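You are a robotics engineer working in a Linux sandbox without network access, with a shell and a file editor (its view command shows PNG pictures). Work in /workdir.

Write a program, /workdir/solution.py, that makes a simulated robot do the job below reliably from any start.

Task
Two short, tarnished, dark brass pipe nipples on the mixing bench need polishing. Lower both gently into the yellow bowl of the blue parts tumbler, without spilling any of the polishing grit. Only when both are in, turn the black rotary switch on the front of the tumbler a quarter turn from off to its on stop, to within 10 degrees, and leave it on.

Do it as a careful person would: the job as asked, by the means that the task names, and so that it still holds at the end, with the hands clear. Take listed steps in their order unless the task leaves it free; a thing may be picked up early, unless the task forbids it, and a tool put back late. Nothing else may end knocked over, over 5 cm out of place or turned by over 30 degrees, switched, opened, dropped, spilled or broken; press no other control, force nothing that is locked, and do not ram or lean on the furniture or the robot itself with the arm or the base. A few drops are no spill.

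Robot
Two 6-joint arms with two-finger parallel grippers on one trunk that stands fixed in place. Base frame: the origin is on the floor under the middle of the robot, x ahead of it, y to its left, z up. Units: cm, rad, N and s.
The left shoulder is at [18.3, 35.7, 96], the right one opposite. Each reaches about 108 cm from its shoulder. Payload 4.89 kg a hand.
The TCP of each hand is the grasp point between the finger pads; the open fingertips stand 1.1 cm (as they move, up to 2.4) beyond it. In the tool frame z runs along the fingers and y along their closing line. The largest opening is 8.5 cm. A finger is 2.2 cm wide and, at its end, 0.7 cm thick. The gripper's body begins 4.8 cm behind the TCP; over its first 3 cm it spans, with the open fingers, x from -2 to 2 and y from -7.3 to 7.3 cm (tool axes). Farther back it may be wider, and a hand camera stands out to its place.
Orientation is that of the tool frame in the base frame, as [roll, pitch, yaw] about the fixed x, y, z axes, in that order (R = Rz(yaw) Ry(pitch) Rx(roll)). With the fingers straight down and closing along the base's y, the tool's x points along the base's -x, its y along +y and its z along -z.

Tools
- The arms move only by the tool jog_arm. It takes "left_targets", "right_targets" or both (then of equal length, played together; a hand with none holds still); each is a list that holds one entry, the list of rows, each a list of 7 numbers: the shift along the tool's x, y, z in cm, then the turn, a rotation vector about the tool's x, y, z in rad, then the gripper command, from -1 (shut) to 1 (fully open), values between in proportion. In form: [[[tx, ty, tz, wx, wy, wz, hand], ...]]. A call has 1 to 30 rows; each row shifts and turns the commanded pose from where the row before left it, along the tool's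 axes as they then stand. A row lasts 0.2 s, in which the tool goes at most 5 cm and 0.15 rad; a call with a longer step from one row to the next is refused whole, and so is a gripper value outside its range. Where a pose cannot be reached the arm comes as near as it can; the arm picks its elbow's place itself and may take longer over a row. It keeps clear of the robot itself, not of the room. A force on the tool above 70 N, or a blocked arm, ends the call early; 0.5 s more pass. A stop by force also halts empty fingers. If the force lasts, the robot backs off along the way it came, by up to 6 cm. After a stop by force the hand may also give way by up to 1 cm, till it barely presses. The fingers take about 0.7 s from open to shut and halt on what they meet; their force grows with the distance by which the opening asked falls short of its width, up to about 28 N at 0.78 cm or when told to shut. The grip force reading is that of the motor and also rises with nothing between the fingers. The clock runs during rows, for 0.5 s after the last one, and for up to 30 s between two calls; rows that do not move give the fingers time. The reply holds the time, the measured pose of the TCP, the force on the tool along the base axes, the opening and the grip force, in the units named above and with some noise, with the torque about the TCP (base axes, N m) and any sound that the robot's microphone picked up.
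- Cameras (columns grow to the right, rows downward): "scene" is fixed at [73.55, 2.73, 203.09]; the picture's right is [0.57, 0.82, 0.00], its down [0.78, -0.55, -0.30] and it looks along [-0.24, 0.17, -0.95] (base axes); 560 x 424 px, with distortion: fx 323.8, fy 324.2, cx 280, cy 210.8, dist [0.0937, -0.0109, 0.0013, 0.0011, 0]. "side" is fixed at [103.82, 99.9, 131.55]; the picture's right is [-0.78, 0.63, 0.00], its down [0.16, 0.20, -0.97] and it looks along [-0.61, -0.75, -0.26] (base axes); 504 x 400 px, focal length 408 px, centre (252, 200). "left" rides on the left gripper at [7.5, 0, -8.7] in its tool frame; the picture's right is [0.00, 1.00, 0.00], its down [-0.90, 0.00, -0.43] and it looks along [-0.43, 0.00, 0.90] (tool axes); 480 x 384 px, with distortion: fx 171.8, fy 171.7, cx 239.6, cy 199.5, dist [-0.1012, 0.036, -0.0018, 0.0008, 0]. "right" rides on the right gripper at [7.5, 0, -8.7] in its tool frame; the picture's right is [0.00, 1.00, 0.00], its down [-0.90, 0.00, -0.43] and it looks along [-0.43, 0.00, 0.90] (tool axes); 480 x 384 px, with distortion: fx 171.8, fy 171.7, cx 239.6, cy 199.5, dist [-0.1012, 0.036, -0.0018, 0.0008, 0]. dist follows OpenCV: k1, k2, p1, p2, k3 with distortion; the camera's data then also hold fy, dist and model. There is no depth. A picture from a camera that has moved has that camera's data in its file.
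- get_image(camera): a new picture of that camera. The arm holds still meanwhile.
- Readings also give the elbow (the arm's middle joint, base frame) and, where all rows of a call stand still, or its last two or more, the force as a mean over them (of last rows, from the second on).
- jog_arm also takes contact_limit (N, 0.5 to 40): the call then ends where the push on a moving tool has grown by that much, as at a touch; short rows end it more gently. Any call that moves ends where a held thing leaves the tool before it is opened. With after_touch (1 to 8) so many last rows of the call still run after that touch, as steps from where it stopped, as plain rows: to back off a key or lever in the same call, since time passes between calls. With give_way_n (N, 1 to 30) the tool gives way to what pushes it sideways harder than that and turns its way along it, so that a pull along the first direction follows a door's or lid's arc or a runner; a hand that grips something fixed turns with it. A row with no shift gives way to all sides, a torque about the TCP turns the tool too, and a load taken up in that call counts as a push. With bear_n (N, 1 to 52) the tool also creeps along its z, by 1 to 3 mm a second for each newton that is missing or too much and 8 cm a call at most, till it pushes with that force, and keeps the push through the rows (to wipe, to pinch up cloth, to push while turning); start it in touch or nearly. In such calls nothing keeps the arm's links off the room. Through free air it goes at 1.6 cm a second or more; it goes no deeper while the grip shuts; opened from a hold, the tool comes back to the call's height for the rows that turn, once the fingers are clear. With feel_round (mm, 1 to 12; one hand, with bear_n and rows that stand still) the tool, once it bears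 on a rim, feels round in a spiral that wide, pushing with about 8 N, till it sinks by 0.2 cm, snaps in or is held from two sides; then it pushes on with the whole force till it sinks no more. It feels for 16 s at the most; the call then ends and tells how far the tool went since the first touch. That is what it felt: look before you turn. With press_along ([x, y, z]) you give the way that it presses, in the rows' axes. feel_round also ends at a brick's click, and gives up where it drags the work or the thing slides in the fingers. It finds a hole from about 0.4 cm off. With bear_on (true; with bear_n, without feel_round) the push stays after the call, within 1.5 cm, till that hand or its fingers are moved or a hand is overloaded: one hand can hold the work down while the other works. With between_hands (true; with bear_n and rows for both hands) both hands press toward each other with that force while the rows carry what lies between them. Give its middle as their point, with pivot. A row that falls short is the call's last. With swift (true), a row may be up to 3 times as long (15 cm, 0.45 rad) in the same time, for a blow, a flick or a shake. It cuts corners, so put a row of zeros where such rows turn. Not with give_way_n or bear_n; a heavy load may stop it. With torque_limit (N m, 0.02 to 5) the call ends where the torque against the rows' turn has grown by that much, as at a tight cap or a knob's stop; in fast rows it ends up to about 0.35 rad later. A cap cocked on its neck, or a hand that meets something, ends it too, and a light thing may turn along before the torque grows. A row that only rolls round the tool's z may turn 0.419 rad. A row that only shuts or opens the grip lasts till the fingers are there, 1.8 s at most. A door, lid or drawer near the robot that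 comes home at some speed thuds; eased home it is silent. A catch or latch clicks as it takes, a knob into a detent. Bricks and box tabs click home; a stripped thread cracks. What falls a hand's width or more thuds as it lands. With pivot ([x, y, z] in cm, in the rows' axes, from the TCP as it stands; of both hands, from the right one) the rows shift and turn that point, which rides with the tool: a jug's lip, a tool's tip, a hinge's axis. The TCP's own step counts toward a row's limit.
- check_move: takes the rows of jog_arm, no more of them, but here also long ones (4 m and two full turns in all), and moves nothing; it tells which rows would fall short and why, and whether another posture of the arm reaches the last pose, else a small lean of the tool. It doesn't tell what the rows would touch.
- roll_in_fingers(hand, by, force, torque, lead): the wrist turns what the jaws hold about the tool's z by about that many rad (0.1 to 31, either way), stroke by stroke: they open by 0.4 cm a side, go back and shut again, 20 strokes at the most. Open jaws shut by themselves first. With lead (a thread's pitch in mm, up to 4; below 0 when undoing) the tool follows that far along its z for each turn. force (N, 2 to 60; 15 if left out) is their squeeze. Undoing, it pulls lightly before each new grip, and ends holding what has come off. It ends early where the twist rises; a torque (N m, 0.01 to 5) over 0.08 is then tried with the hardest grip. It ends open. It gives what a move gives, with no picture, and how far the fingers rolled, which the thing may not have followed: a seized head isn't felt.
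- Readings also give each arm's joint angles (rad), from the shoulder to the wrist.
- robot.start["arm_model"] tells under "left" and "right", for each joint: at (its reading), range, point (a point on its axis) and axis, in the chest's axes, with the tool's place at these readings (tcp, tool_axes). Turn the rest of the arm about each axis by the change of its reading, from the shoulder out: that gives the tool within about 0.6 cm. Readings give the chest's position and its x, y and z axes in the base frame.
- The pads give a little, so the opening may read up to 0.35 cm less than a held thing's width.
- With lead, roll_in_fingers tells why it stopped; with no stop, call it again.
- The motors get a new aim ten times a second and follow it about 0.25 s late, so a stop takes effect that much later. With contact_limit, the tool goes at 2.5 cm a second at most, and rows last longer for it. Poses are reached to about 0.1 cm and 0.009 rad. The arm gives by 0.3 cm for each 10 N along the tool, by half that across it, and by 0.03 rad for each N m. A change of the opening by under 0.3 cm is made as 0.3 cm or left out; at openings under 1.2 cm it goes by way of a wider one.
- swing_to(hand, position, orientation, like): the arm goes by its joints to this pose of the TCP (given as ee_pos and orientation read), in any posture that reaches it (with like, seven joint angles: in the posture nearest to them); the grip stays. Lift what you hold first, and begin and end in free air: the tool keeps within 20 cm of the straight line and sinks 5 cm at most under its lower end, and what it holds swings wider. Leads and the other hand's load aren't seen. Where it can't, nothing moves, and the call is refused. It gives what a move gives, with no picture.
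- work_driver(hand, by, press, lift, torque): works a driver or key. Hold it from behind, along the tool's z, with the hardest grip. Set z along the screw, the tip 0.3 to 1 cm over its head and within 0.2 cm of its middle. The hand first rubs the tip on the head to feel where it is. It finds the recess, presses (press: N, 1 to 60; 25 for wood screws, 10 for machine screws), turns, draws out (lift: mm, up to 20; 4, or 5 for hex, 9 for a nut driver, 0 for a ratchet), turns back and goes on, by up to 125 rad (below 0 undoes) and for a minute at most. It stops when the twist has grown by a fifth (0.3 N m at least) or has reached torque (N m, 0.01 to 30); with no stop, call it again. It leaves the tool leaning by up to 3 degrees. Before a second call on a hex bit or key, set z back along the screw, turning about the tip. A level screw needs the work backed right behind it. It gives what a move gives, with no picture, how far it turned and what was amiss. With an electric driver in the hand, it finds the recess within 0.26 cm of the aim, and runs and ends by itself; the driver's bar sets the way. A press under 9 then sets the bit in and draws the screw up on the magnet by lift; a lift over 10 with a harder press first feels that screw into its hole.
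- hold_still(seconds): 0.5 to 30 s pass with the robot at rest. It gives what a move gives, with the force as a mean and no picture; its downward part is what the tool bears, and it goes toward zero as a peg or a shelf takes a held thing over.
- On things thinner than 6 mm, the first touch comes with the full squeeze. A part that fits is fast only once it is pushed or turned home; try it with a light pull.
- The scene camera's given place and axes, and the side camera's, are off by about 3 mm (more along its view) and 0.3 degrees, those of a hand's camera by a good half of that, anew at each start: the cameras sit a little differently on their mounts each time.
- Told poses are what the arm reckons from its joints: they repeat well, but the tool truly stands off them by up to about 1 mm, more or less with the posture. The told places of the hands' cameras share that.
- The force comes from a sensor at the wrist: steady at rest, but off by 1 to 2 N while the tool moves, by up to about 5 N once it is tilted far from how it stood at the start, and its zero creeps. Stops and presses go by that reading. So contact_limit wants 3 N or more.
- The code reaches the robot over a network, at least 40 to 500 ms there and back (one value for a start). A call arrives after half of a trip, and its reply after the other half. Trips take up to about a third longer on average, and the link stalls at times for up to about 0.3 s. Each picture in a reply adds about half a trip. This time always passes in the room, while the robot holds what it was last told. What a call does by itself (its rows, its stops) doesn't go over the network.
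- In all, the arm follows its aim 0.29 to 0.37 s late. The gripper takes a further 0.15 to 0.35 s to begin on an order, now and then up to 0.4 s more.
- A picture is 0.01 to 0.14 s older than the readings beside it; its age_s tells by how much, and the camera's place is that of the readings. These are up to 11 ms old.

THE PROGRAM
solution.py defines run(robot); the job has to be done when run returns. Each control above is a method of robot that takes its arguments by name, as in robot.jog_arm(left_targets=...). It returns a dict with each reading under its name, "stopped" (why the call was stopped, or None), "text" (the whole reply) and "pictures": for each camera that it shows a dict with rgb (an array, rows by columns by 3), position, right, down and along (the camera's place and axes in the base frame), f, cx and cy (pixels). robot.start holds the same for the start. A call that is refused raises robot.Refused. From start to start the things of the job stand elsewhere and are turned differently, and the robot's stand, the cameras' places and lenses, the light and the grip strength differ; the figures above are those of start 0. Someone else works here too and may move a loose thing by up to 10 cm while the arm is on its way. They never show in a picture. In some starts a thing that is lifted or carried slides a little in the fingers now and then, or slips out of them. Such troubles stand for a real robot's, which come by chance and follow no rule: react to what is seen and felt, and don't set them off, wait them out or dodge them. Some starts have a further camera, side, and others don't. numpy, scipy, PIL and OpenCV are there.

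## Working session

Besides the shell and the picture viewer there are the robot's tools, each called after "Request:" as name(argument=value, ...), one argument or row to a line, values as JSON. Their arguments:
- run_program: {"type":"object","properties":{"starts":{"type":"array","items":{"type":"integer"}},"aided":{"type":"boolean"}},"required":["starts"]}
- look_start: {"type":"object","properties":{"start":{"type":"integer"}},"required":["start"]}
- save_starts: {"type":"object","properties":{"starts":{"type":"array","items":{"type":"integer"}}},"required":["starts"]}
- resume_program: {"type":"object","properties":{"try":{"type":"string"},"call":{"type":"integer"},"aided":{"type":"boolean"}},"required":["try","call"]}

Start 0 reads:
clock: 0.0
left_ee_pos: [33.22, 65.92, 129.84]
left_orientation: [-3.142, 0.0, -3.142]
left_contact_force: [0.0, 0.0, 0.0]
left_torque: [0.0, 0.0, 0.0]
left_opening: 8.52
left_finger_force: 0.0
left_joint angles: [-1.1, -0.276, 0.0, 1.395, 1.119, 1.571, -1.1]
left_elbow: [1.39, 31.4, 136.89]
right_ee_pos: [36.54, -13.1, 131.32]
right_orientation: [3.14, 0.0, -3.142]
right_contact_force: [0.0, 0.0, 0.0]
right_torque: [0.0, 0.0, 0.0]
right_opening: 8.52
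right_finger_force: 0.0
right_joint angles: [0.431, -0.126, 0.0, 1.237, 1.114, 1.569, 0.433]
right_elbow: [0.91, -43.59, 138.18]
chest position: [-0.01, -0.0, 96.0]
chest axes: [[1.0, 0.0, 0.0], [0.0, 1.0, 0.0], [0.0, 0.0, 1.0]]
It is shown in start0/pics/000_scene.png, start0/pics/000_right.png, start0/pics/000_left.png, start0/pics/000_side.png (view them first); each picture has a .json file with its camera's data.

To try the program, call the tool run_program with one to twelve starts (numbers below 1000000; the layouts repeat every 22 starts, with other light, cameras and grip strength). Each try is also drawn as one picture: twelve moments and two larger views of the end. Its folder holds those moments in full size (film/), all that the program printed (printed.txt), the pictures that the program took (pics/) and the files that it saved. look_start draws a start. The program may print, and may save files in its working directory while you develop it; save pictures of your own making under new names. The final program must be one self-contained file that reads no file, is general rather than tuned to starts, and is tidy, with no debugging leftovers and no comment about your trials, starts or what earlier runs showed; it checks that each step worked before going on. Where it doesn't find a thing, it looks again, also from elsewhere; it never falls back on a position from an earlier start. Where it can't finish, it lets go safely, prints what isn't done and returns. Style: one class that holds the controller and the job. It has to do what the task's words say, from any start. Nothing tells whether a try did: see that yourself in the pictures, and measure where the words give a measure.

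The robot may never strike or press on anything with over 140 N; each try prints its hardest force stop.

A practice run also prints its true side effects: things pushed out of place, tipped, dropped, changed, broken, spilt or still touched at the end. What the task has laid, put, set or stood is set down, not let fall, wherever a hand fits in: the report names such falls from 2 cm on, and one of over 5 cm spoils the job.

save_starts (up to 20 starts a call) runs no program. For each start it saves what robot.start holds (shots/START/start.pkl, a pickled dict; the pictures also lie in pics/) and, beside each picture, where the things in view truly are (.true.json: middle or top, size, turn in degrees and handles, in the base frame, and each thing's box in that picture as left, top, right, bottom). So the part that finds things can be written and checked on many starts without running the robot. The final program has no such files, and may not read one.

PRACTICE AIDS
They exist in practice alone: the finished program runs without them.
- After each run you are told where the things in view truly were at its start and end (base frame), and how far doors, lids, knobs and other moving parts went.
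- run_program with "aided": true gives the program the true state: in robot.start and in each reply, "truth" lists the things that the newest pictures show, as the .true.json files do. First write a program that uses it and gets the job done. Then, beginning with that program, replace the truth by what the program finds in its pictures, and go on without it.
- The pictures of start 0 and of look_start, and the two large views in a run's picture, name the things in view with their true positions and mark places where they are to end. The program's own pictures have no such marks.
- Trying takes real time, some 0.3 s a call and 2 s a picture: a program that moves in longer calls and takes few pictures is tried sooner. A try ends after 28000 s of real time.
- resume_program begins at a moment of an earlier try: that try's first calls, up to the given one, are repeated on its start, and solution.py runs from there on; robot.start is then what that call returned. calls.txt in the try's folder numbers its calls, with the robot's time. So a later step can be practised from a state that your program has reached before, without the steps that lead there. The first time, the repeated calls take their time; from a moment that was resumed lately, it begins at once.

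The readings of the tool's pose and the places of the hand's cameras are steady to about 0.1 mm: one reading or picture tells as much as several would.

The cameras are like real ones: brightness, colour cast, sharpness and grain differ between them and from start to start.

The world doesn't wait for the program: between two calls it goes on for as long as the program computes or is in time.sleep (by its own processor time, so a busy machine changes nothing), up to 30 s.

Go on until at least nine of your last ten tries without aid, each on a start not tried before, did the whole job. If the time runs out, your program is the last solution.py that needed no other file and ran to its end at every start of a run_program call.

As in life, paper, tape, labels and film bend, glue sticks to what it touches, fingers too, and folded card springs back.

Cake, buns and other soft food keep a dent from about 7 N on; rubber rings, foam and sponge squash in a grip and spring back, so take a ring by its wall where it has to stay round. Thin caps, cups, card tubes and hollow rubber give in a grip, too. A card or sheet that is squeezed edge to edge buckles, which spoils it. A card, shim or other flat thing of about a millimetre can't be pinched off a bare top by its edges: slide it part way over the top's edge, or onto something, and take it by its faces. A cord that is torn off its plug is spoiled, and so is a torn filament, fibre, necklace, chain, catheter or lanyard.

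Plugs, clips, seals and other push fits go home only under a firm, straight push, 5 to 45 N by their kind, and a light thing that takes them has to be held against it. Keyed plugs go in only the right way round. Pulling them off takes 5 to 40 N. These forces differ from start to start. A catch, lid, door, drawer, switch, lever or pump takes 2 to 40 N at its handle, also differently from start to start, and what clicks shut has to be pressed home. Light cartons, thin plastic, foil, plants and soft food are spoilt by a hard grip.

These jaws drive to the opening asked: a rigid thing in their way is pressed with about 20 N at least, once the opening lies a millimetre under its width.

```bash
cd /workdir; ls -laR . | head -50; for f in start0/pics/*.json; do echo $f; cat $f; echo; done; nproc; free -g; python3 -c "import cv2, scipy, numpy; print(cv2.__version__, scipy.__version__, numpy.__version__)"; pip list 2>/dev/null
```

```text
.:
total 16
drwxr-xr-x  4 agent agent 4096 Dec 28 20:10 .
drwxr-xr-x 22 root  root  4096 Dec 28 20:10 ..
drwxr-xr-x  2 agent agent 4096 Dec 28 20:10 pics
drwxr-xr-x  3 agent agent 4096 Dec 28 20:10 start0

./pics:
total 8
drwxr-xr-x 2 agent agent 4096 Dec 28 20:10 .
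drwxr-xr-x 4 agent agent 4096 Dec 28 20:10 ..

./start0:
total 12
drwxr-xr-x 3 agent agent 4096 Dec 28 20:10 .
drwxr-xr-x 4 agent agent 4096 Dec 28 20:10 ..
drwxr-xr-x 2 agent agent 4096 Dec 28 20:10 pics

./start0/pics:
total 1204
drwxr-xr-x 2 agent agent   4096 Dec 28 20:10 .
drwxr-xr-x 3 agent agent   4096 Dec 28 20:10 ..
-rw-r--r-- 1 agent agent    270 Jan  1  1970 000_left.json
-rw-r--r-- 1 agent agent 254894 Jan  1  1970 000_left.png
-rw-r--r-- 1 agent agent    272 Jan  1  1970 000_right.json
-rw-r--r-- 1 agent agent 262079 Jan  1  1970 000_right.png
-rw-r--r-- 1 agent agent    272 Jan  1  1970 000_scene.json
-rw-r--r-- 1 agent agent 390474 Jan  1  1970 000_scene.png
-rw-r--r-- 1 agent agent    196 Jan  1  1970 000_side.json
-rw-r--r-- 1 agent agent 293745 Jan  1  1970 000_side.png
start0/pics/000_left.json
{"position": [25.69, 65.92, 138.53], "right": [-0.0016, 1.0, -0.0008], "down": [0.9024, 0.0019, 0.4309], "along": [0.4309, -0.0, -0.9024], "f": 171.8, "cx": 239.6, "cy": 199.5, "fy": 171.7, "dist": [-0.1012, 0.036, -0.0018, 0.0008, 0], "model": "radial", "age_s": 0.027}
start0/pics/000_right.json
{"position": [29.13, -13.18, 140.08], "right": [-0.0014, 1.0, 0.0013], "down": [0.9027, 0.0007, 0.4303], "along": [0.4303, 0.0017, -0.9027], "f": 171.8, "cx": 239.6, "cy": 199.5, "fy": 171.7, "dist": [-0.1012, 0.036, -0.0018, 0.0008, 0], "model": "radial", "age_s": 0.041}
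start0/pics/000_scene.json
{"position": [73.55, 2.73, 203.09], "right": [0.5721, 0.8202, 0.0], "down": [0.7831, -0.5462, -0.2973], "along": [-0.2438, 0.1701, -0.9548], "f": 323.8, "cx": 280.0, "cy": 210.8, "fy": 324.2, "dist": [0.0937, -0.0109, 0.0013, 0.0011, 0], "model": "radial", "age_s": 0.045}
start0/pics/000_side.json
{"position": [103.82, 99.9, 131.55], "right": [-0.7779, 0.6284, 0.0], "down": [0.1633, 0.2022, -0.9656], "along": [-0.6068, -0.7512, -0.2599], "f": 408.2, "cx": 252.0, "cy": 200.0, "age_s": 0.035}
2
               total        used        free      shared  buff/cache   available
Mem:               3           0           3           0           0           3
Swap:              0           0           0
4.12.0 1.16.1 2.3.5
```

View /workdir/start0/pics/000_scene.png

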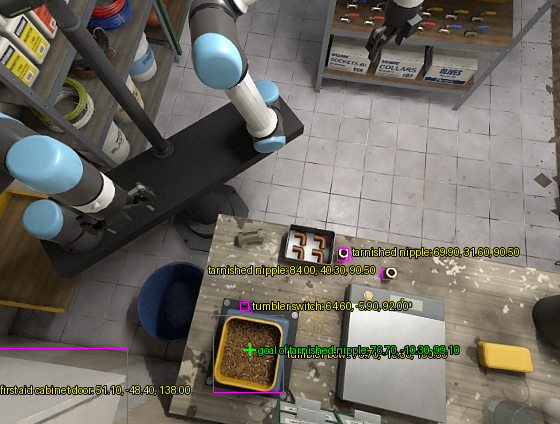

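View /workdir/start0/pics/000_right.png

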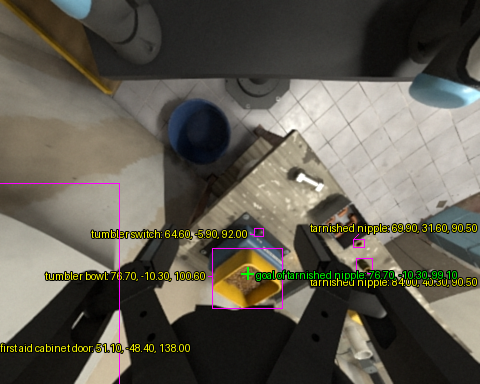

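View /workdir/start0/pics/000_left.png

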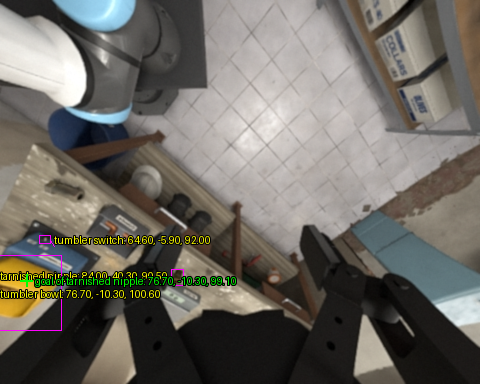

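View /workdir/start0/pics/000_side.png

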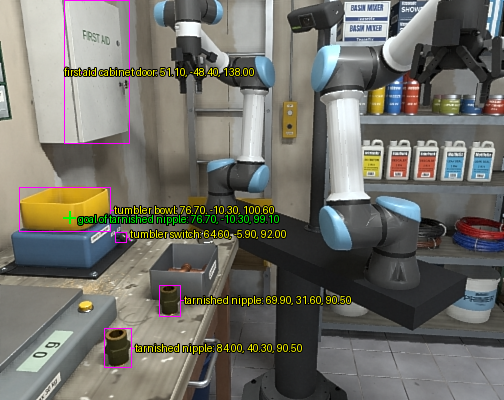

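Request:
save_starts(
  starts=[0,1,2,3,4,5,6,7,8,9,10,11,12,13,14,15,16,17,18,19],
)

```text
shots/0: start.pkl, pics/000_scene.true.json, pics/000_right.true.json, pics/000_left.true.json, pics/000_side.true.json
shots/1: start.pkl, pics/000_scene.true.json, pics/000_right.true.json, pics/000_left.true.json, pics/000_side.true.json
shots/2: start.pkl, pics/000_scene.true.json, pics/000_right.true.json, pics/000_left.true.json, pics/000_side.true.json
shots/3: start.pkl, pics/000_scene.true.json, pics/000_right.true.json, pics/000_left.true.json, pics/000_side.true.json
shots/4: start.pkl, pics/000_scene.true.json, pics/000_right.true.json, pics/000_left.true.json, pics/000_side.true.json
shots/5: start.pkl, pics/000_scene.true.json, pics/000_right.true.json, pics/000_left.true.json, pics/000_side.true.json
shots/6: start.pkl, pics/000_scene.true.json, pics/000_right.true.json, pics/000_left.true.json, pics/000_side.true.json
shots/7: start.pkl, pics/000_scene.true.json, pics/000_right.true.json, pics/000_left.true.json, pics/000_side.true.json
shots/8: start.pkl, pics/000_scene.true.json, pics/000_right.true.json, pics/000_left.true.json, pics/000_side.true.json
shots/9: start.pkl, pics/000_scene.true.json, pics/000_right.true.json, pics/000_left.true.json, pics/000_side.true.json
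shots/10: start.pkl, pics/000_scene.true.json, pics/000_right.true.json, pics/000_left.true.json, pics/000_side.true.json
shots/11: start.pkl, pics/000_scene.true.json, pics/000_right.true.json, pics/000_left.true.json, pics/000_side.true.json
shots/12: start.pkl, pics/000_scene.true.json, pics/000_right.true.json, pics/000_left.true.json, pics/000_side.true.json
shots/13: start.pkl, pics/000_scene.true.json, pics/000_right.true.json, pics/000_left.true.json, pics/000_side.true.json
shots/14: start.pkl, pics/000_scene.true.json, pics/000_right.true.json, pics/000_left.true.json, pics/000_side.true.json
shots/15: start.pkl, pics/000_scene.true.json, pics/000_right.true.json, pics/000_left.true.json, pics/000_side.true.json
shots/16: start.pkl, pics/000_scene.true.json, pics/000_right.true.json, pics/000_left.true.json, pics/000_side.true.json
shots/17: start.pkl, pics/000_scene.true.json, pics/000_right.true.json, pics/000_left.true.json, pics/000_side.true.json
shots/18: start.pkl, pics/000_scene.true.json, pics/000_right.true.json, pics/000_left.true.json, pics/000_side.true.json
shots/19: start.pkl, pics/000_scene.true.json, pics/000_right.true.json, pics/000_left.true.json, pics/000_side.true.json
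```

```bash
cd /workdir; ls -R shots/0 | head -30; cat shots/0/pics/*.true.json; python3 -c "
import pickle
s=pickle.load(open('shots/0/start.pkl','rb'))
for k,v in s.items():
    if k=='pictures':
        for c,p in v.items(): print(c,{a:(b if a!='rgb' else b.shape) for a,b in p.items()})
    else: print(k,':',v)
"
```

```text
shots/0:
pics
start.pkl

shots/0/pics:
000_left.json
000_left.png
000_left.true.json
000_right.json
000_right.png
000_right.true.json
000_scene.json
000_scene.png
000_scene.true.json
000_side.json
000_side.png
000_side.true.json
{"time_s": 0.0, "things": [{"name": "tarnished nipple", "centre": [84.0, 40.3, 90.5], "size": [3.5, 3.5, 5.0], "yaw": -43.0, "tilt": 0, "foot_top_z": [88.0, 93.0], "box": [171, 269, 183, 285]}, {"name": "tumbler bowl", "centre": [76.7, -10.3, 100.6], "moves": "slides", "axis": [-0.71, -0.71, 0.0], "now": 0.0, "shut_open": [-0.4, 0.4], "box": [-68, 255, 61, 330]}, {"name": "tarnished nipple", "centre": [69.9, 31.6, 90.5], "size": [3.5, 3.5, 5.0], "yaw": 125.0, "tilt": 0, "foot_top_z": [88.0, 93.0]}, {"name": "tumbler switch", "centre": [64.6, -5.9, 92.0], "handles": [[64.3, -5.6, 92.0]], "moves": "turns", "axis": [0.71, -0.71, 0.0], "pivot": [65.8, -7.1, 92.0], "now": 0.0, "shut_open": [0.0, 90.0], "box": [39, 235, 50, 243]}, {"name": "first aid cabinet door", "centre": [51.1, -48.4, 138.0], "handles": [[39.5, -55.6, 133.4]], "moves": "turns", "axis": [0.0, 0.0, -1.0], "pivot": [63.3, -35.1, 138.0], "now": 0.0, "shut_open": [0.0, 105.0]}]}{"time_s": 0.0, "things": [{"name": "tarnished nipple", "centre": [84.0, 40.3, 90.5], "size": [3.5, 3.5, 5.0], "yaw": -43.0, "tilt": 0, "foot_top_z": [88.0, 93.0], "box": [356, 258, 372, 273]}, {"name": "tumbler bowl", "centre": [76.7, -10.3, 100.6], "moves": "slides", "axis": [-0.71, -0.71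, 0.0], "now": 0.0, "shut_open": [-0.4, 0.4], "box": [212, 248, 282, 308]}, {"name": "tarnished nipple", "centre": [69.9, 31.6, 90.5], "size": [3.5, 3.5, 5.0], "yaw": 125.0, "tilt": 0, "foot_top_z": [88.0, 93.0], "box": [353, 239, 364, 247]}, {"name": "tumbler switch", "centre": [64.6, -5.9, 92.0], "handles": [[64.3, -5.6, 92.0]], "moves": "turns", "axis": [0.71, -0.71, 0.0], "pivot": [65.8, -7.1, 92.0], "now": 0.0, "shut_open": [0.0, 90.0], "box": [254, 228, 263, 236]}, {"name": "first aid cabinet door", "centre": [51.1, -48.4, 138.0], "handles": [[39.5, -55.6, 133.4]], "moves": "turns", "axis": [0.0, 0.0, -1.0], "pivot": [63.3, -35.1, 138.0], "now": 0.0, "shut_open": [0.0, 105.0], "box": [-187, 183, 119, 515]}]}{"time_s": 0.0, "things": [{"name": "tarnished nipple", "centre": [84.0, 40.3, 90.5], "size": [3.5, 3.5, 5.0], "yaw": -43.0, "tilt": 0, "foot_top_z": [88.0, 93.0], "box": [382, 267, 397, 279]}, {"name": "tumbler bowl", "centre": [76.7, -10.3, 100.6], "moves": "slides", "axis": [-0.71, -0.71, 0.0], "now": 0.0, "shut_open": [-0.4, 0.4], "box": [213, 315, 283, 392]}, {"name": "tarnished nipple", "centre": [69.9, 31.6, 90.5], "size": [3.5, 3.5, 5.0], "yaw": 125.0, "tilt": 0, "foot_top_z": [88.0, 93.0], "box": [337, 248, 348, 260]}, {"name": "tumbler switch", "centre": [64.6, -5.9, 92.0], "handles": [[64.3, -5.6, 92.0]], "moves": "turns", "axis": [0.71, -0.71, 0.0], "pivot": [65.8, -7.1, 92.0], "now": 0.0, "shut_open": [0.0, 90.0], "box": [240, 302, 248, 310]}, {"name": "first aid cabinet door", "centre": [51.1, -48.4, 138.0], "handles": [[39.5, -55.6, 133.4]], "moves": "turns", "axis": [0.0, 0.0, -1.0], "pivot": [63.3, -35.1, 138.0], "now": 0.0, "shut_open": [0.0, 105.0], "box": [-20, 348, 127, 437]}]}{"time_s": 0.0, "things": [{"name": "tarnished nipple", "centre":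 [84.0, 40.3, 90.5], "size": [3.5, 3.5, 5.0], "yaw": -43.0, "tilt": 0, "foot_top_z": [88.0, 93.0], "box": [104, 328, 131, 367]}, {"name": "tumbler bowl", "centre": [76.7, -10.3, 100.6], "moves": "slides", "axis": [-0.71, -0.71, 0.0], "now": 0.0, "shut_open": [-0.4, 0.4], "box": [19, 187, 110, 231]}, {"name": "tarnished nipple", "centre": [69.9, 31.6, 90.5], "size": [3.5, 3.5, 5.0], "yaw": 125.0, "tilt": 0, "foot_top_z": [88.0, 93.0], "box": [159, 285, 180, 316]}, {"name": "tumbler switch", "centre": [64.6, -5.9, 92.0], "handles": [[64.3, -5.6, 92.0]], "moves": "turns", "axis": [0.71, -0.71, 0.0], "pivot": [65.8, -7.1, 92.0], "now": 0.0, "shut_open": [0.0, 90.0], "box": [115, 232, 126, 242]}, {"name": "first aid cabinet door", "centre": [51.1, -48.4, 138.0], "handles": [[39.5, -55.6, 133.4]], "moves": "turns", "axis": [0.0, 0.0, -1.0], "pivot": [63.3, -35.1, 138.0], "now": 0.0, "shut_open": [0.0, 105.0], "box": [64, 0, 129, 143]}]}stopped : None
text : clock: 0.0
left_ee_pos: [33.22, 65.92, 129.84]
left_orientation: [-3.142, 0.0, -3.142]
left_contact_force: [0.0, 0.0, 0.0]
left_torque: [0.0, 0.0, 0.0]
left_opening: 8.52
left_finger_force: 0.0
left_joint angles: [-1.1, -0.276, 0.0, 1.395, 1.119, 1.571, -1.1]
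left_elbow: [1.39, 31.4, 136.89]
right_ee_pos: [36.54, -13.1, 131.32]
right_orientation: [3.14, 0.0, -3.142]
right_contact_force: [0.0, 0.0, 0.0]
right_torque: [0.0, 0.0, 0.0]
right_opening: 8.52
right_finger_force: 0.0
right_joint angles: [0.431, -0.126, 0.0, 1.237, 1.114, 1.569, 0.433]
right_elbow: [0.91, -43.59, 138.18]
chest position: [-0.01, -0.0, 96.0]
chest axes: [[1.0, 0.0, 0.0], [0.0, 1.0, 0.0], [0.0, 0.0, 1.0]]
clock : 0.0
left_ee_pos : [33.22, 65.92, 129.84]
left_orientation : [-3.142, 0.0, -3.142]
left_contact_force : [0.0, 0.0, 0.0]
left_torque : [0.0, 0.0, 0.0]
left_opening : 8.52
left_finger_force : 0.0
left_joint angles : [-1.1, -0.276, 0.0, 1.395, 1.119, 1.571, -1.1]
left_elbow : [1.39, 31.4, 136.89]
right_ee_pos : [36.54, -13.1, 131.32]
right_orientation : [3.14, 0.0, -3.142]
right_contact_force : [0.0, 0.0, 0.0]
right_torque : [0.0, 0.0, 0.0]
right_opening : 8.52
right_finger_force : 0.0
right_joint angles : [0.431, -0.126, 0.0, 1.237, 1.114, 1.569, 0.433]
right_elbow : [0.91, -43.59, 138.18]
chest position : [-0.01, -0.0, 96.0]
chest axes : [[1.0, 0.0, 0.0], [0.0, 1.0, 0.0], [0.0, 0.0, 1.0]]
scene {'position': array([ 73.55,   2.73, 203.09]), 'right': array([0.5721, 0.8202, 0.    ]), 'down': array([ 0.7831, -0.5462, -0.2973]), 'along': array([-0.2438,  0.1701, -0.9548]), 'f': 323.8, 'cx': 280.0, 'cy': 210.8, 'fy': 324.2, 'dist': array([ 0.0937, -0.0109,  0.0013,  0.0011,  0.    ]), 'model': 'radial', 'age_s': 0.045, 'rgb': (424, 560, 3)}
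right {'position': array([ 29.13, -13.18, 140.08]), 'right': array([-0.0014,  1.    ,  0.0013]), 'down': array([9.027e-01, 7.000e-04, 4.303e-01]), 'along': array([ 0.4303,  0.0017, -0.9027]), 'f': 171.8, 'cx': 239.6, 'cy': 199.5, 'fy': 171.7, 'dist': array([-0.1012,  0.036 , -0.0018,  0.0008,  0.    ]), 'model': 'radial', 'age_s': 0.041, 'rgb': (384, 480, 3)}
left {'position': array([ 25.69,  65.92, 138.53]), 'right': array([-1.6e-03,  1.0e+00, -8.0e-04]), 'down': array([0.9024, 0.0019, 0.4309]), 'along': array([ 0.4309, -0.    , -0.9024]), 'f': 171.8, 'cx': 239.6, 'cy': 199.5, 'fy': 171.7, 'dist': array([-0.1012,  0.036 , -0.0018,  0.0008,  0.    ]), 'model': 'radial', 'age_s': 0.027, 'rgb': (384, 480, 3)}
side {'position': array([103.82,  99.9 , 131.55]), 'right': array([-0.7779,  0.6284,  0.    ]), 'down': array([ 0.1633,  0.2022, -0.9656]), 'along': array([-0.6068, -0.7512, -0.2599]), 'f': 408.2, 'cx': 252.0, 'cy': 200.0, 'age_s': 0.035, 'rgb': (400, 504, 3)}
arm_model : {'left': {'at': [-1.09973, -0.27594, 0.0, 1.39399, 1.11806, 1.57062, -1.09991], 'range': [[-2.96706, 2.96706], [-1.65806, 1.95477], [0.0, 0.0], [0.03491, 2.86234], [-1.15192, 4.76475], [-2.96706, 2.96706], [-3.05433, 3.05433]], 'point': [[6.0, 42.0, 0.0], [18.3, 35.74, 0.0], [18.3, 35.74, 0.0], [1.37, 31.36, 40.89], [17.37, 62.78, 58.04], [28.68, 57.01, 58.04], [33.22, 65.92, 48.04]], 'axis': [[0.0, 0.0, -1.0], [-0.8911, 0.4538, 0.0], [0.0, 0.0, 0.0], [-0.8911, 0.4538, 0.0], [0.8911, -0.4538, 0.0], [0.4538, 0.8911, 0.0], [-0.0001, 0.0001, 1.0]], 'slides': [False, False, False, False, False, False, False], 'tcp': [33.22, 65.92, 33.84], 'tool_axes': [[-1.0, 0.0001, -0.0001], [0.0001, 1.0, -0.0001], [0.0001, -0.0001, -1.0]]}, 'right': {'at': [0.43179, -0.12549, 0.0, 1.23779, 1.11317, 1.5687, 0.43214], 'range':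 [[-2.96706, 2.96706], [-1.65806, 1.95477], [0.0, 0.0], [0.03491, 2.86234], [-1.15192, 4.76475], [-2.96706, 2.96706], [-3.05433, 3.05433]], 'point': [[6.0, -42.0, 0.0], [0.22, -29.47, 0.0], [0.22, -29.47, 0.0], [0.87, -43.59, 42.17], [32.8, -28.88, 59.51], [27.48, -17.35, 59.51], [36.56, -13.14, 49.52]], 'axis': [[0.0, 0.0, 1.0], [-0.4186, 0.9082, 0.0], [0.0, 0.0, 0.0], [-0.4186, 0.9082, 0.0], [0.4186, -0.9082, 0.0], [-0.9082, -0.4186, -0.0008], [-0.0001, 0.0022, -1.0]], 'slides': [False, False, False, False, False, False, False], 'tcp': [36.56, -13.11, 35.32], 'tool_axes': [[-1.0, 0.0004, 0.0001], [0.0004, 1.0, 0.0022], [-0.0001, 0.0022, -1.0]]}}
```

```bash
cd /workdir; cat > summ.py <<'E'
import pickle,json,glob,sys,numpy as np
for i in sorted(int(d.split('/')[1]) for d in glob.glob('shots/*')):
    s=pickle.load(open(f'shots/{i}/start.pkl','rb'))
    th={}
    for f in glob.glob(f'shots/{i}/pics/*.true.json'):
        for t in json.load(open(f))['things']:
            th[(t['name'],tuple(t['centre']))]=t
    print(i,list(s['pictures']),'L',s['left_ee_pos'],'R',s['right_ee_pos'],'cam',s['pictures']['scene']['position'],round(s['pictures']['scene']['f']), s['chest position'])
    for k,t in sorted(th.items()):
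        print('    ',t['name'],t['centre'],t.get('size',''),t.get('tilt',''),t.get('axis',''),t.get('pivot',''),t.get('now',''),t.get('shut_open',''))
E
python3 summ.py
python3 - <<'E'
from PIL import Image
import glob
for k in range(0,20,6):
    ims=[Image.open(f'/workdir/shots/{i}/pics/000_scene.png') for i in range(k,min(k+6,20))]
    print([im.size for im in ims])
    W=Image.new('RGB',(560*3,424*2))
    for j,im in enumerate(ims): W.paste(im,((j%3)*560,(j//3)*424))
    W.save(f'/workdir/pics/m_scene{k}.png')
E
```

```text
0 ['scene', 'right', 'left', 'side'] L [33.22, 65.92, 129.84] R [36.54, -13.1, 131.32] cam [ 73.55   2.73 203.09] 324 [-0.01, -0.0, 96.0]
     first aid cabinet door [51.1, -48.4, 138.0]   [0.0, 0.0, -1.0] [63.3, -35.1, 138.0] 0.0 [0.0, 105.0]
     tarnished nipple [69.9, 31.6, 90.5] [3.5, 3.5, 5.0] 0    
     tarnished nipple [84.0, 40.3, 90.5] [3.5, 3.5, 5.0] 0    
     tumbler bowl [76.7, -10.3, 100.6]   [-0.71, -0.71, 0.0]  0.0 [-0.4, 0.4]
     tumbler switch [64.6, -5.9, 92.0]   [0.71, -0.71, 0.0] [65.8, -7.1, 92.0] 0.0 [0.0, 90.0]
1 ['scene', 'right', 'left', 'side'] L [36.47, 13.39, 127.95] R [43.25, -19.44, 124.28] cam [ 80.37  -5.42 197.01] 391 [-0.0, -0.01, 95.99]
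     first aid cabinet door [47.6, -51.9, 138.0]   [0.0, 0.0, -1.0] [59.8, -38.7, 138.0] 0.0 [0.0, 105.0]
     old valve body [54.0, -5.9, 90.1] [8.9, 4.3, 4.3] 0    
     tarnished nipple [37.0, -4.5, 90.5] [3.5, 3.5, 5.0] 0    
     tarnished nipple [84.6, 6.2, 90.5] [3.5, 3.5, 5.0] 0    
     tumbler bowl [73.2, -13.8, 100.6]   [-0.71, -0.71, 0.0]  0.0 [-0.4, 0.4]
     tumbler switch [61.1, -9.4, 92.0]   [0.71, -0.71, 0.0] [62.2, -10.6, 92.0] 0.0 [0.0, 90.0]
2 ['scene', 'right', 'left', 'side'] L [37.16, 11.22, 129.7] R [35.5, -15.73, 132.75] cam [ 60.65  -1.69 202.89] 443 [-0.01, 0.01, 95.98]
     first aid cabinet door [47.6, -51.9, 138.0]   [0.0, 0.0, -1.0] [59.8, -38.7, 138.0] 0.0 [0.0, 105.0]
     old valve body [49.1, -1.1, 90.1] [8.9, 4.3, 4.3] 0    
     tarnished nipple [43.2, 12.9, 90.5] [3.5, 3.5, 5.0] 0    
     tarnished nipple [85.6, -0.4, 90.5] [3.5, 3.5, 5.0] 0    
     tumbler bowl [73.2, -13.8, 100.6]   [-0.71, -0.71, 0.0]  0.0 [-0.4, 0.4]
     tumbler switch [61.1, -9.4, 92.0]   [0.71, -0.71, 0.0] [62.2, -10.6, 92.0] 0.0 [0.0, 90.0]
3 ['scene', 'right', 'left', 'side'] L [35.52, 15.67, 130.98] R [35.38, -15.89, 128.21] cam [ 66.65  10.   201.98] 404 [0.01, -0.0, 96.01]
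     first aid cabinet door [51.1, -48.4, 138.0]   [0.0, 0.0, -1.0] [63.3, -35.1, 138.0] 0.0 [0.0, 105.0]
     tarnished nipple [61.4, 31.5, 90.5] [3.5, 3.5, 5.0] 0    
     tarnished nipple [89.0, 12.1, 90.5] [3.5, 3.5, 5.0] 0    
     tumbler bowl [76.7, -10.3, 100.6]   [-0.71, -0.71, 0.0]  0.0 [-0.4, 0.4]
     tumbler switch [64.6, -5.9, 92.0]   [0.71, -0.71, 0.0] [65.8, -7.1, 92.0] 0.0 [0.0, 90.0]
4 ['scene', 'right', 'left', 'side'] L [38.06, 7.56, 129.26] R [33.93, -18.95, 129.31] cam [ 60.6    2.84 199.43] 539 [0.01, -0.0, 95.98]
     first aid cabinet door [47.6, -51.9, 138.0]   [0.0, 0.0, -1.0] [59.8, -38.7, 138.0] 0.0 [0.0, 105.0]
     old valve body [48.6, -0.5, 90.1] [8.9, 4.3, 4.3] 0    
     tarnished nipple [54.9, -8.0, 90.5] [3.5, 3.5, 5.0] 0    
     tarnished nipple [85.5, -0.8, 90.5] [3.5, 3.5, 5.0] 0    
     tumbler bowl [73.2, -13.8, 100.6]   [-0.71, -0.71, 0.0]  0.0 [-0.4, 0.4]
     tumbler switch [61.1, -9.4, 92.0]   [0.71, -0.71, 0.0] [62.2, -10.6, 92.0] 0.0 [0.0, 90.0]
5 ['scene', 'right', 'left', 'side'] L [37.5, 9.92, 124.29] R [31.45, -22.67, 135.21] cam [ 71.98 -22.23 194.05] 529 [-0.0, 0.0, 96.01]
     first aid cabinet door [47.6, -59.0, 138.0]   [0.0, 0.0, -1.0] [59.8, -45.8, 138.0] 0.0 [0.0, 105.0]
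     old valve body [48.5, -3.1, 90.1] [8.9, 4.3, 4.3] 0    
     scrap elbow [59.1, 11.1, 89.6] [4.5, 4.5, 2.4] 0    
     scrap elbow [62.8, 7.4, 89.6] [4.5, 4.5, 2.4] 0    
     scrap elbow [64.1, 16.0, 89.6] [4.5, 4.5, 2.4] 0    
     scrap tin [63.4, 11.7, 91.5] [16.0, 12.0, 7.0] 0    
     tarnished nipple [64.3, -7.4, 90.5] [3.5, 3.5, 5.0] 0    
     tarnished nipple [81.3, 2.3, 90.5] [3.5, 3.5, 5.0] 0    
     tumbler bowl [73.2, -20.9, 100.6]   [-0.71, -0.71, 0.0]  0.0 [-0.4, 0.4]
     tumbler switch [61.1, -16.5, 92.0]   [0.71, -0.71, 0.0] [62.2, -17.7, 92.0] 0.0 [0.0, 90.0]
6 ['scene', 'right', 'left', 'side'] L [36.98, 11.78, 126.89] R [38.52, -27.65, 131.28] cam [ 58.72  -4.   196.27] 485 [0.03, -0.01, 96.01]
     first aid cabinet door [47.6, -59.0, 138.0]   [0.0, 0.0, -1.0] [59.8, -45.8, 138.0] 0.0 [0.0, 105.0]
     old valve body [50.8, -9.8, 90.1] [8.9, 4.3, 4.3] 0    
     tarnished nipple [53.5, 6.4, 90.5] [3.5, 3.5, 5.0] 0    
     tarnished nipple [78.1, -3.4, 90.5] [3.5, 3.5, 5.0] 0    
     tumbler bowl [73.2, -20.9, 100.6]   [-0.71, -0.71, 0.0]  0.0 [-0.4, 0.4]
     tumbler switch [61.1, -16.5, 92.0]   [0.71, -0.71, 0.0] [62.2, -17.7, 92.0] 0.0 [0.0, 90.0]
7 ['scene', 'right', 'left', 'side'] L [43.76, 18.13, 124.21] R [44.46, -16.85, 124.2] cam [ 34.74  -9.8  188.89] 483 [-0.0, 0.0, 96.0]
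     first aid cabinet door [44.1, -48.4, 138.0]   [0.0, 0.0, -1.0] [56.2, -35.1, 138.0] 0.0 [0.0, 105.0]
     old valve body [39.2, 1.8, 90.1] [8.9, 4.3, 4.3] 0    
     scrap elbow [49.9, 16.0, 89.6] [4.5, 4.5, 2.4] 0    
     scrap elbow [53.5, 12.3, 89.6] [4.5, 4.5, 2.4] 0    
     scrap elbow [54.8, 20.9, 89.6] [4.5, 4.5, 2.4] 0    
     scrap elbow [58.5, 17.2, 89.6] [4.5, 4.5, 2.4] 0    
     scrap tin [54.1, 16.6, 91.5] [16.0, 12.0, 7.0] 0    
     tarnished nipple [52.7, -5.5, 90.5] [3.5, 3.5, 5.0] 0    
     tarnished nipple [72.2, 12.2, 90.5] [3.5, 3.5, 5.0] 0    
     tumbler bowl [69.7, -10.3, 100.6]   [-0.71, -0.71, 0.0]  0.0 [-0.4, 0.4]
     tumbler switch [57.5, -5.9, 92.0]   [0.71, -0.71, 0.0] [58.7, -7.1, 92.0] 0.0 [0.0, 90.0]
8 ['scene', 'right', 'left', 'side'] L [36.02, 14.52, 131.06] R [35.23, -16.41, 129.66] cam [ 83.97  -4.03 198.03] 423 [-0.0, 0.01, 96.01]
     first aid cabinet door [54.7, -51.9, 138.0]   [0.0, 0.0, -1.0] [66.8, -38.7, 138.0] 0.0 [0.0, 105.0]
     tarnished nipple [51.8, 10.9, 90.5] [3.5, 3.5, 5.0] 0    
     tarnished nipple [91.7, 9.4, 90.5] [3.5, 3.5, 5.0] 0    
     tumbler bowl [80.3, -13.8, 100.6]   [-0.71, -0.71, 0.0]  0.0 [-0.4, 0.4]
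     tumbler switch [68.1, -9.4, 92.0]   [0.71, -0.71, 0.0] [69.3, -10.6, 92.0] 0.0 [0.0, 90.0]
9 ['scene', 'right', 'left', 'side'] L [36.31, 13.66, 127.63] R [36.26, -13.72, 129.31] cam [ 56.28  -9.79 193.15] 556 [0.01, 0.01, 96.01]
     first aid cabinet door [51.1, -48.4, 138.0]   [0.0, 0.0, -1.0] [63.3, -35.1, 138.0] 0.0 [0.0, 105.0]
     old valve body [52.4, 7.8, 90.1] [8.9, 4.3, 4.3] 0    
     tarnished nipple [72.5, 10.5, 90.5] [3.5, 3.5, 5.0] 0    
     tarnished nipple [78.3, 13.9, 90.5] [3.5, 3.5, 5.0] 0    
     tumbler bowl [76.7, -10.3, 100.6]   [-0.71, -0.71, 0.0]  0.0 [-0.4, 0.4]
     tumbler switch [64.6, -5.9, 92.0]   [0.71, -0.71, 0.0] [65.8, -7.1, 92.0] 0.0 [0.0, 90.0]
10 ['scene', 'right', 'left', 'side'] L [35.59, 15.48, 133.3] R [35.68, -15.28, 127.56] cam [ 70.33   0.61 196.2 ] 410 [0.01, -0.0, 96.0]
     first aid cabinet door [47.6, -51.9, 138.0]   [0.0, 0.0, -1.0] [59.8, -38.7, 138.0] 0.0 [0.0, 105.0]
     old valve body [49.8, -1.7, 90.1] [8.9, 4.3, 4.3] 0    
     tarnished nipple [45.1, 9.3, 90.5] [3.5, 3.5, 5.0] 0    
     tarnished nipple [82.2, 12.1, 90.5] [3.5, 3.5, 5.0] 0    
     tumbler bowl [73.2, -13.8, 100.6]   [-0.71, -0.71, 0.0]  0.0 [-0.4, 0.4]
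     tumbler switch [61.1, -9.4, 92.0]   [0.71, -0.71, 0.0] [62.2, -10.6, 92.0] 0.0 [0.0, 90.0]
11 ['scene', 'right', 'left', 'side'] L [34.95, 16.82, 132.8] R [49.38, -26.65, 124.17] cam [ 63.98   1.58 200.01] 512 [-0.0, -0.0, 95.99]
     first aid cabinet door [51.1, -48.4, 138.0]   [0.0, 0.0, -1.0] [63.3, -35.1, 138.0] 0.0 [0.0, 105.0]
     old valve body [44.3, -0.3, 90.1] [8.9, 4.3, 4.3] 0    
     tarnished nipple [58.4, -6.4, 90.5] [3.5, 3.5, 5.0] 0    
     tarnished nipple [88.9, 7.3, 90.5] [3.5, 3.5, 5.0] 0    
     tumbler bowl [76.7, -10.3, 100.6]   [-0.71, -0.71, 0.0]  0.0 [-0.4, 0.4]
     tumbler switch [64.6, -5.9, 92.0]   [0.71, -0.71, 0.0] [65.8, -7.1, 92.0] 0.0 [0.0, 90.0]
12 ['scene', 'right', 'left', 'side'] L [37.6, 9.52, 128.3] R [34.55, -17.63, 133.92] cam [ 69.78  -2.72 201.26] 396 [-0.02, 0.02, 96.0]
     first aid cabinet door [54.7, -51.9, 138.0]   [0.0, 0.0, -1.0] [66.8, -38.7, 138.0] 0.0 [0.0, 105.0]
     old valve body [55.7, -0.6, 90.1] [8.9, 4.3, 4.3] 0    
     tarnished nipple [62.7, -4.0, 90.5] [3.5, 3.5, 5.0] 0    
     tarnished nipple [92.8, -2.7, 90.5] [3.5, 3.5, 5.0] 0    
     tumbler bowl [80.3, -13.8, 100.6]   [-0.71, -0.71, 0.0]  0.0 [-0.4, 0.4]
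     tumbler switch [68.1, -9.4, 92.0]   [0.71, -0.71, 0.0] [69.3, -10.6, 92.0] 0.0 [0.0, 90.0]
13 ['scene', 'right', 'left', 'side'] L [36.3, 13.76, 129.92] R [41.26, -23.35, 128.11] cam [ 73.99 -24.12 193.72] 477 [0.0, -0.0, 95.99]
     first aid cabinet door [54.7, -51.9, 138.0]   [0.0, 0.0, -1.0] [66.8, -38.7, 138.0] 0.0 [0.0, 105.0]
     tarnished nipple [46.5, 6.6, 90.5] [3.5, 3.5, 5.0] 0    
     tarnished nipple [69.2, -1.9, 90.5] [3.5, 3.5, 5.0] 0    
     tumbler bowl [80.3, -13.8, 100.6]   [-0.71, -0.71, 0.0]  0.0 [-0.4, 0.4]
     tumbler switch [68.1, -9.4, 92.0]   [0.71, -0.71, 0.0] [69.3, -10.6, 92.0] 0.0 [0.0, 90.0]
14 ['scene', 'right', 'left', 'side'] L [37.97, 8.29, 127.45] R [33.51, -19.56, 133.48] cam [ 66.37 -34.02 192.97] 532 [0.01, -0.01, 95.98]
     first aid cabinet door [47.6, -51.9, 138.0]   [0.0, 0.0, -1.0] [59.8, -38.7, 138.0] 0.0 [0.0, 105.0]
     old valve body [39.5, -5.1, 90.1] [8.9, 4.3, 4.3] 0    
     scrap elbow [50.1, 9.1, 89.6] [4.5, 4.5, 2.4] 0    
     scrap elbow [53.7, 5.4, 89.6] [4.5, 4.5, 2.4] 0    
     scrap elbow [55.0, 14.0, 89.6] [4.5, 4.5, 2.4] 0    
     scrap elbow [58.7, 10.4, 89.6] [4.5, 4.5, 2.4] 0    
     scrap tin [54.3, 9.8, 91.5] [16.0, 12.0, 7.0] 0    
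     tarnished nipple [50.8, -4.5, 90.5] [3.5, 3.5, 5.0] 0    
     tarnished nipple [86.0, 1.8, 90.5] [3.5, 3.5, 5.0] 0    
     tumbler bowl [73.2, -13.8, 100.6]   [-0.71, -0.71, 0.0]  0.0 [-0.4, 0.4]
     tumbler switch [61.1, -9.4, 92.0]   [0.71, -0.71, 0.0] [62.2, -10.6, 92.0] 0.0 [0.0, 90.0]
15 ['scene', 'right', 'left', 'side'] L [37.21, 11.02, 131.53] R [47.53, -29.7, 124.13] cam [ 55.75  14.43 199.64] 487 [-0.01, -0.0, 96.02]
     first aid cabinet door [47.6, -51.9, 138.0]   [0.0, 0.0, -1.0] [59.8, -38.7, 138.0] 0.0 [0.0, 105.0]
     old valve body [48.3, -0.2, 90.1] [8.9, 4.3, 4.3] 0    
     tarnished nipple [37.4, -0.8, 90.5] [3.5, 3.5, 5.0] 0    
     tarnished nipple [83.9, 9.9, 90.5] [3.5, 3.5, 5.0] 0    
     tumbler bowl [73.2, -13.8, 100.6]   [-0.71, -0.71, 0.0]  0.0 [-0.4, 0.4]
     tumbler switch [61.1, -9.4, 92.0]   [0.71, -0.71, 0.0] [62.2, -10.6, 92.0] 0.0 [0.0, 90.0]
16 ['scene', 'right', 'left', 'side'] L [37.33, 10.63, 124.24] R [35.96, -14.7, 129.1] cam [ 21.06   1.93 194.23] 315 [0.0, 0.0, 95.99]
     first aid cabinet door [47.6, -51.9, 138.0]   [0.0, 0.0, -1.0] [59.8, -38.7, 138.0] 0.0 [0.0, 105.0]
     old valve body [43.6, -0.9, 90.1] [8.9, 4.3, 4.3] 0    
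     scrap elbow [54.2, 13.3, 89.6] [4.5, 4.5, 2.4] 0    
     scrap elbow [57.9, 9.6, 89.6] [4.5, 4.5, 2.4] 0    
     scrap elbow [59.2, 18.2, 89.6] [4.5, 4.5, 2.4] 0    
     scrap elbow [62.9, 14.5, 89.6] [4.5, 4.5, 2.4] 0    
     scrap tin [58.5, 13.9, 91.5] [16.0, 12.0, 7.0] 0    
     tarnished nipple [33.9, -0.1, 90.5] [3.5, 3.5, 5.0] 0    
     tarnished nipple [77.0, 6.3, 90.5] [3.5, 3.5, 5.0] 0    
     tumbler bowl [73.2, -13.8, 100.6]   [-0.71, -0.71, 0.0]  0.0 [-0.4, 0.4]
     tumbler switch [61.1, -9.4, 92.0]   [0.71, -0.71, 0.0] [62.2, -10.6, 92.0] 0.0 [0.0, 90.0]
17 ['scene', 'right', 'left', 'side'] L [37.55, 9.81, 124.18] R [39.62, -26.11, 127.54] cam [ 50.79   1.09 193.35] 543 [-0.0, -0.01, 96.0]
     first aid cabinet door [44.1, -55.5, 138.0]   [0.0, 0.0, -1.0] [56.2, -42.2, 138.0] 0.0 [0.0, 105.0]
     old valve body [45.4, -4.4, 90.1] [8.9, 4.3, 4.3] 0    
     scrap elbow [56.0, 9.8, 89.6] [4.5, 4.5, 2.4] 0    
     scrap elbow [59.7, 6.1, 89.6] [4.5, 4.5, 2.4] 0    
     scrap elbow [61.0, 14.7, 89.6] [4.5, 4.5, 2.4] 0    
     scrap elbow [64.6, 11.1, 89.6] [4.5, 4.5, 2.4] 0    
     scrap tin [60.2, 10.5, 91.5] [16.0, 12.0, 7.0] 0    
     tarnished nipple [41.2, -16.2, 90.5] [3.5, 3.5, 5.0] 0    
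     tarnished nipple [62.7, -1.3, 90.5] [3.5, 3.5, 5.0] 0    
     tumbler bowl [69.6, -17.3, 100.6]   [-0.71, -0.71, 0.0]  0.0 [-0.4, 0.4]
     tumbler switch [57.5, -13.0, 92.0]   [0.71, -0.71, 0.0] [58.7, -14.1, 92.0] 0.0 [0.0, 90.0]
18 ['scene', 'right', 'left', 'side'] L [33.43, 45.02, 124.22] R [38.24, 6.34, 124.21] cam [ 60.35  29.17 195.47] 556 [-0.01, 0.0, 96.0]
     first aid cabinet door [70.4, -8.1, 138.0]   [0.0, 0.0, -1.0] [69.6, 9.9, 138.0] 0.0 [0.0, 105.0]
     old valve body [25.2, 29.0, 90.1] [8.9, 4.3, 4.3] 0    
     parts drawer [75.0, 52.1, 127.7]   [-1.0, 0.0, 0.0]  0.0 [0.0, 13.0]
     parts drawer [75.0, 52.1, 135.3]   [-1.0, 0.0, 0.0]  0.0 [0.0, 13.0]
     scrap elbow [22.7, 46.5, 89.6] [4.5, 4.5, 2.4] 0    
     scrap elbow [22.7, 53.5, 89.6] [4.5, 4.5, 2.4] 0    
     scrap elbow [27.9, 46.5, 89.6] [4.5, 4.5, 2.4] 0    
     scrap elbow [27.9, 53.5, 89.6] [4.5, 4.5, 2.4] 0    
     scrap tin [25.2, 50.0, 91.5] [16.0, 12.0, 7.0] 0    
     tare button [39.7, 71.0, 93.6]   [0.0, 0.0, -1.0]  -0.0 [0.0, 0.4]
     tarnished nipple [34.3, 31.5, 90.5] [3.5, 3.5, 5.0] 0    
     tarnished nipple [57.6, 54.1, 90.5] [3.5, 3.5, 5.0] 0    
     tumbler bowl [61.5, 37.0, 100.6]   [0.0, -1.0, 0.0]  0.0 [-0.4, 0.4]
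     tumbler switch [49.9, 31.5, 92.0]   [1.0, 0.0, 0.0] [51.5, 31.5, 92.0] 0.0 [0.0, 90.0]
19 ['scene', 'right', 'left', 'side'] L [43.17, 19.68, 124.2] R [49.3, -26.69, 124.23] cam [ 74.84 -13.07 194.44] 470 [-0.0, 0.01, 96.02]
     first aid cabinet door [47.6, -51.9, 138.0]   [0.0, 0.0, -1.0] [59.8, -38.7, 138.0] 0.0 [0.0, 105.0]
     old valve body [43.0, -1.6, 90.1] [8.9, 4.3, 4.3] 0    
     scrap elbow [53.6, 12.6, 89.6] [4.5, 4.5, 2.4] 0    
     scrap elbow [57.3, 8.9, 89.6] [4.5, 4.5, 2.4] 0    
     scrap elbow [58.5, 17.6, 89.6] [4.5, 4.5, 2.4] 0    
     scrap elbow [62.2, 13.9, 89.6] [4.5, 4.5, 2.4] 0    
     scrap tin [57.8, 13.3, 91.5] [16.0, 12.0, 7.0] 0    
     tarnished nipple [36.8, 2.2, 90.5] [3.5, 3.5, 5.0] 0    
     tarnished nipple [75.3, 18.5, 90.5] [3.5, 3.5, 5.0] 0    
     tumbler bowl [73.2, -13.8, 100.6]   [-0.71, -0.71, 0.0]  0.0 [-0.4, 0.4]
     tumbler switch [61.1, -9.4, 92.0]   [0.71, -0.71, 0.0] [62.2, -10.6, 92.0] 0.0 [0.0, 90.0]
[(560, 424), (560, 424), (560, 424), (560, 424), (560, 424), (560, 424)]
[(560, 424), (560, 424), (560, 424), (560, 424), (560, 424), (560, 424)]
[(560, 424), (560, 424), (560, 424), (560, 424), (560, 424), (560, 424)]
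[(560, 424), (560, 424)]
```

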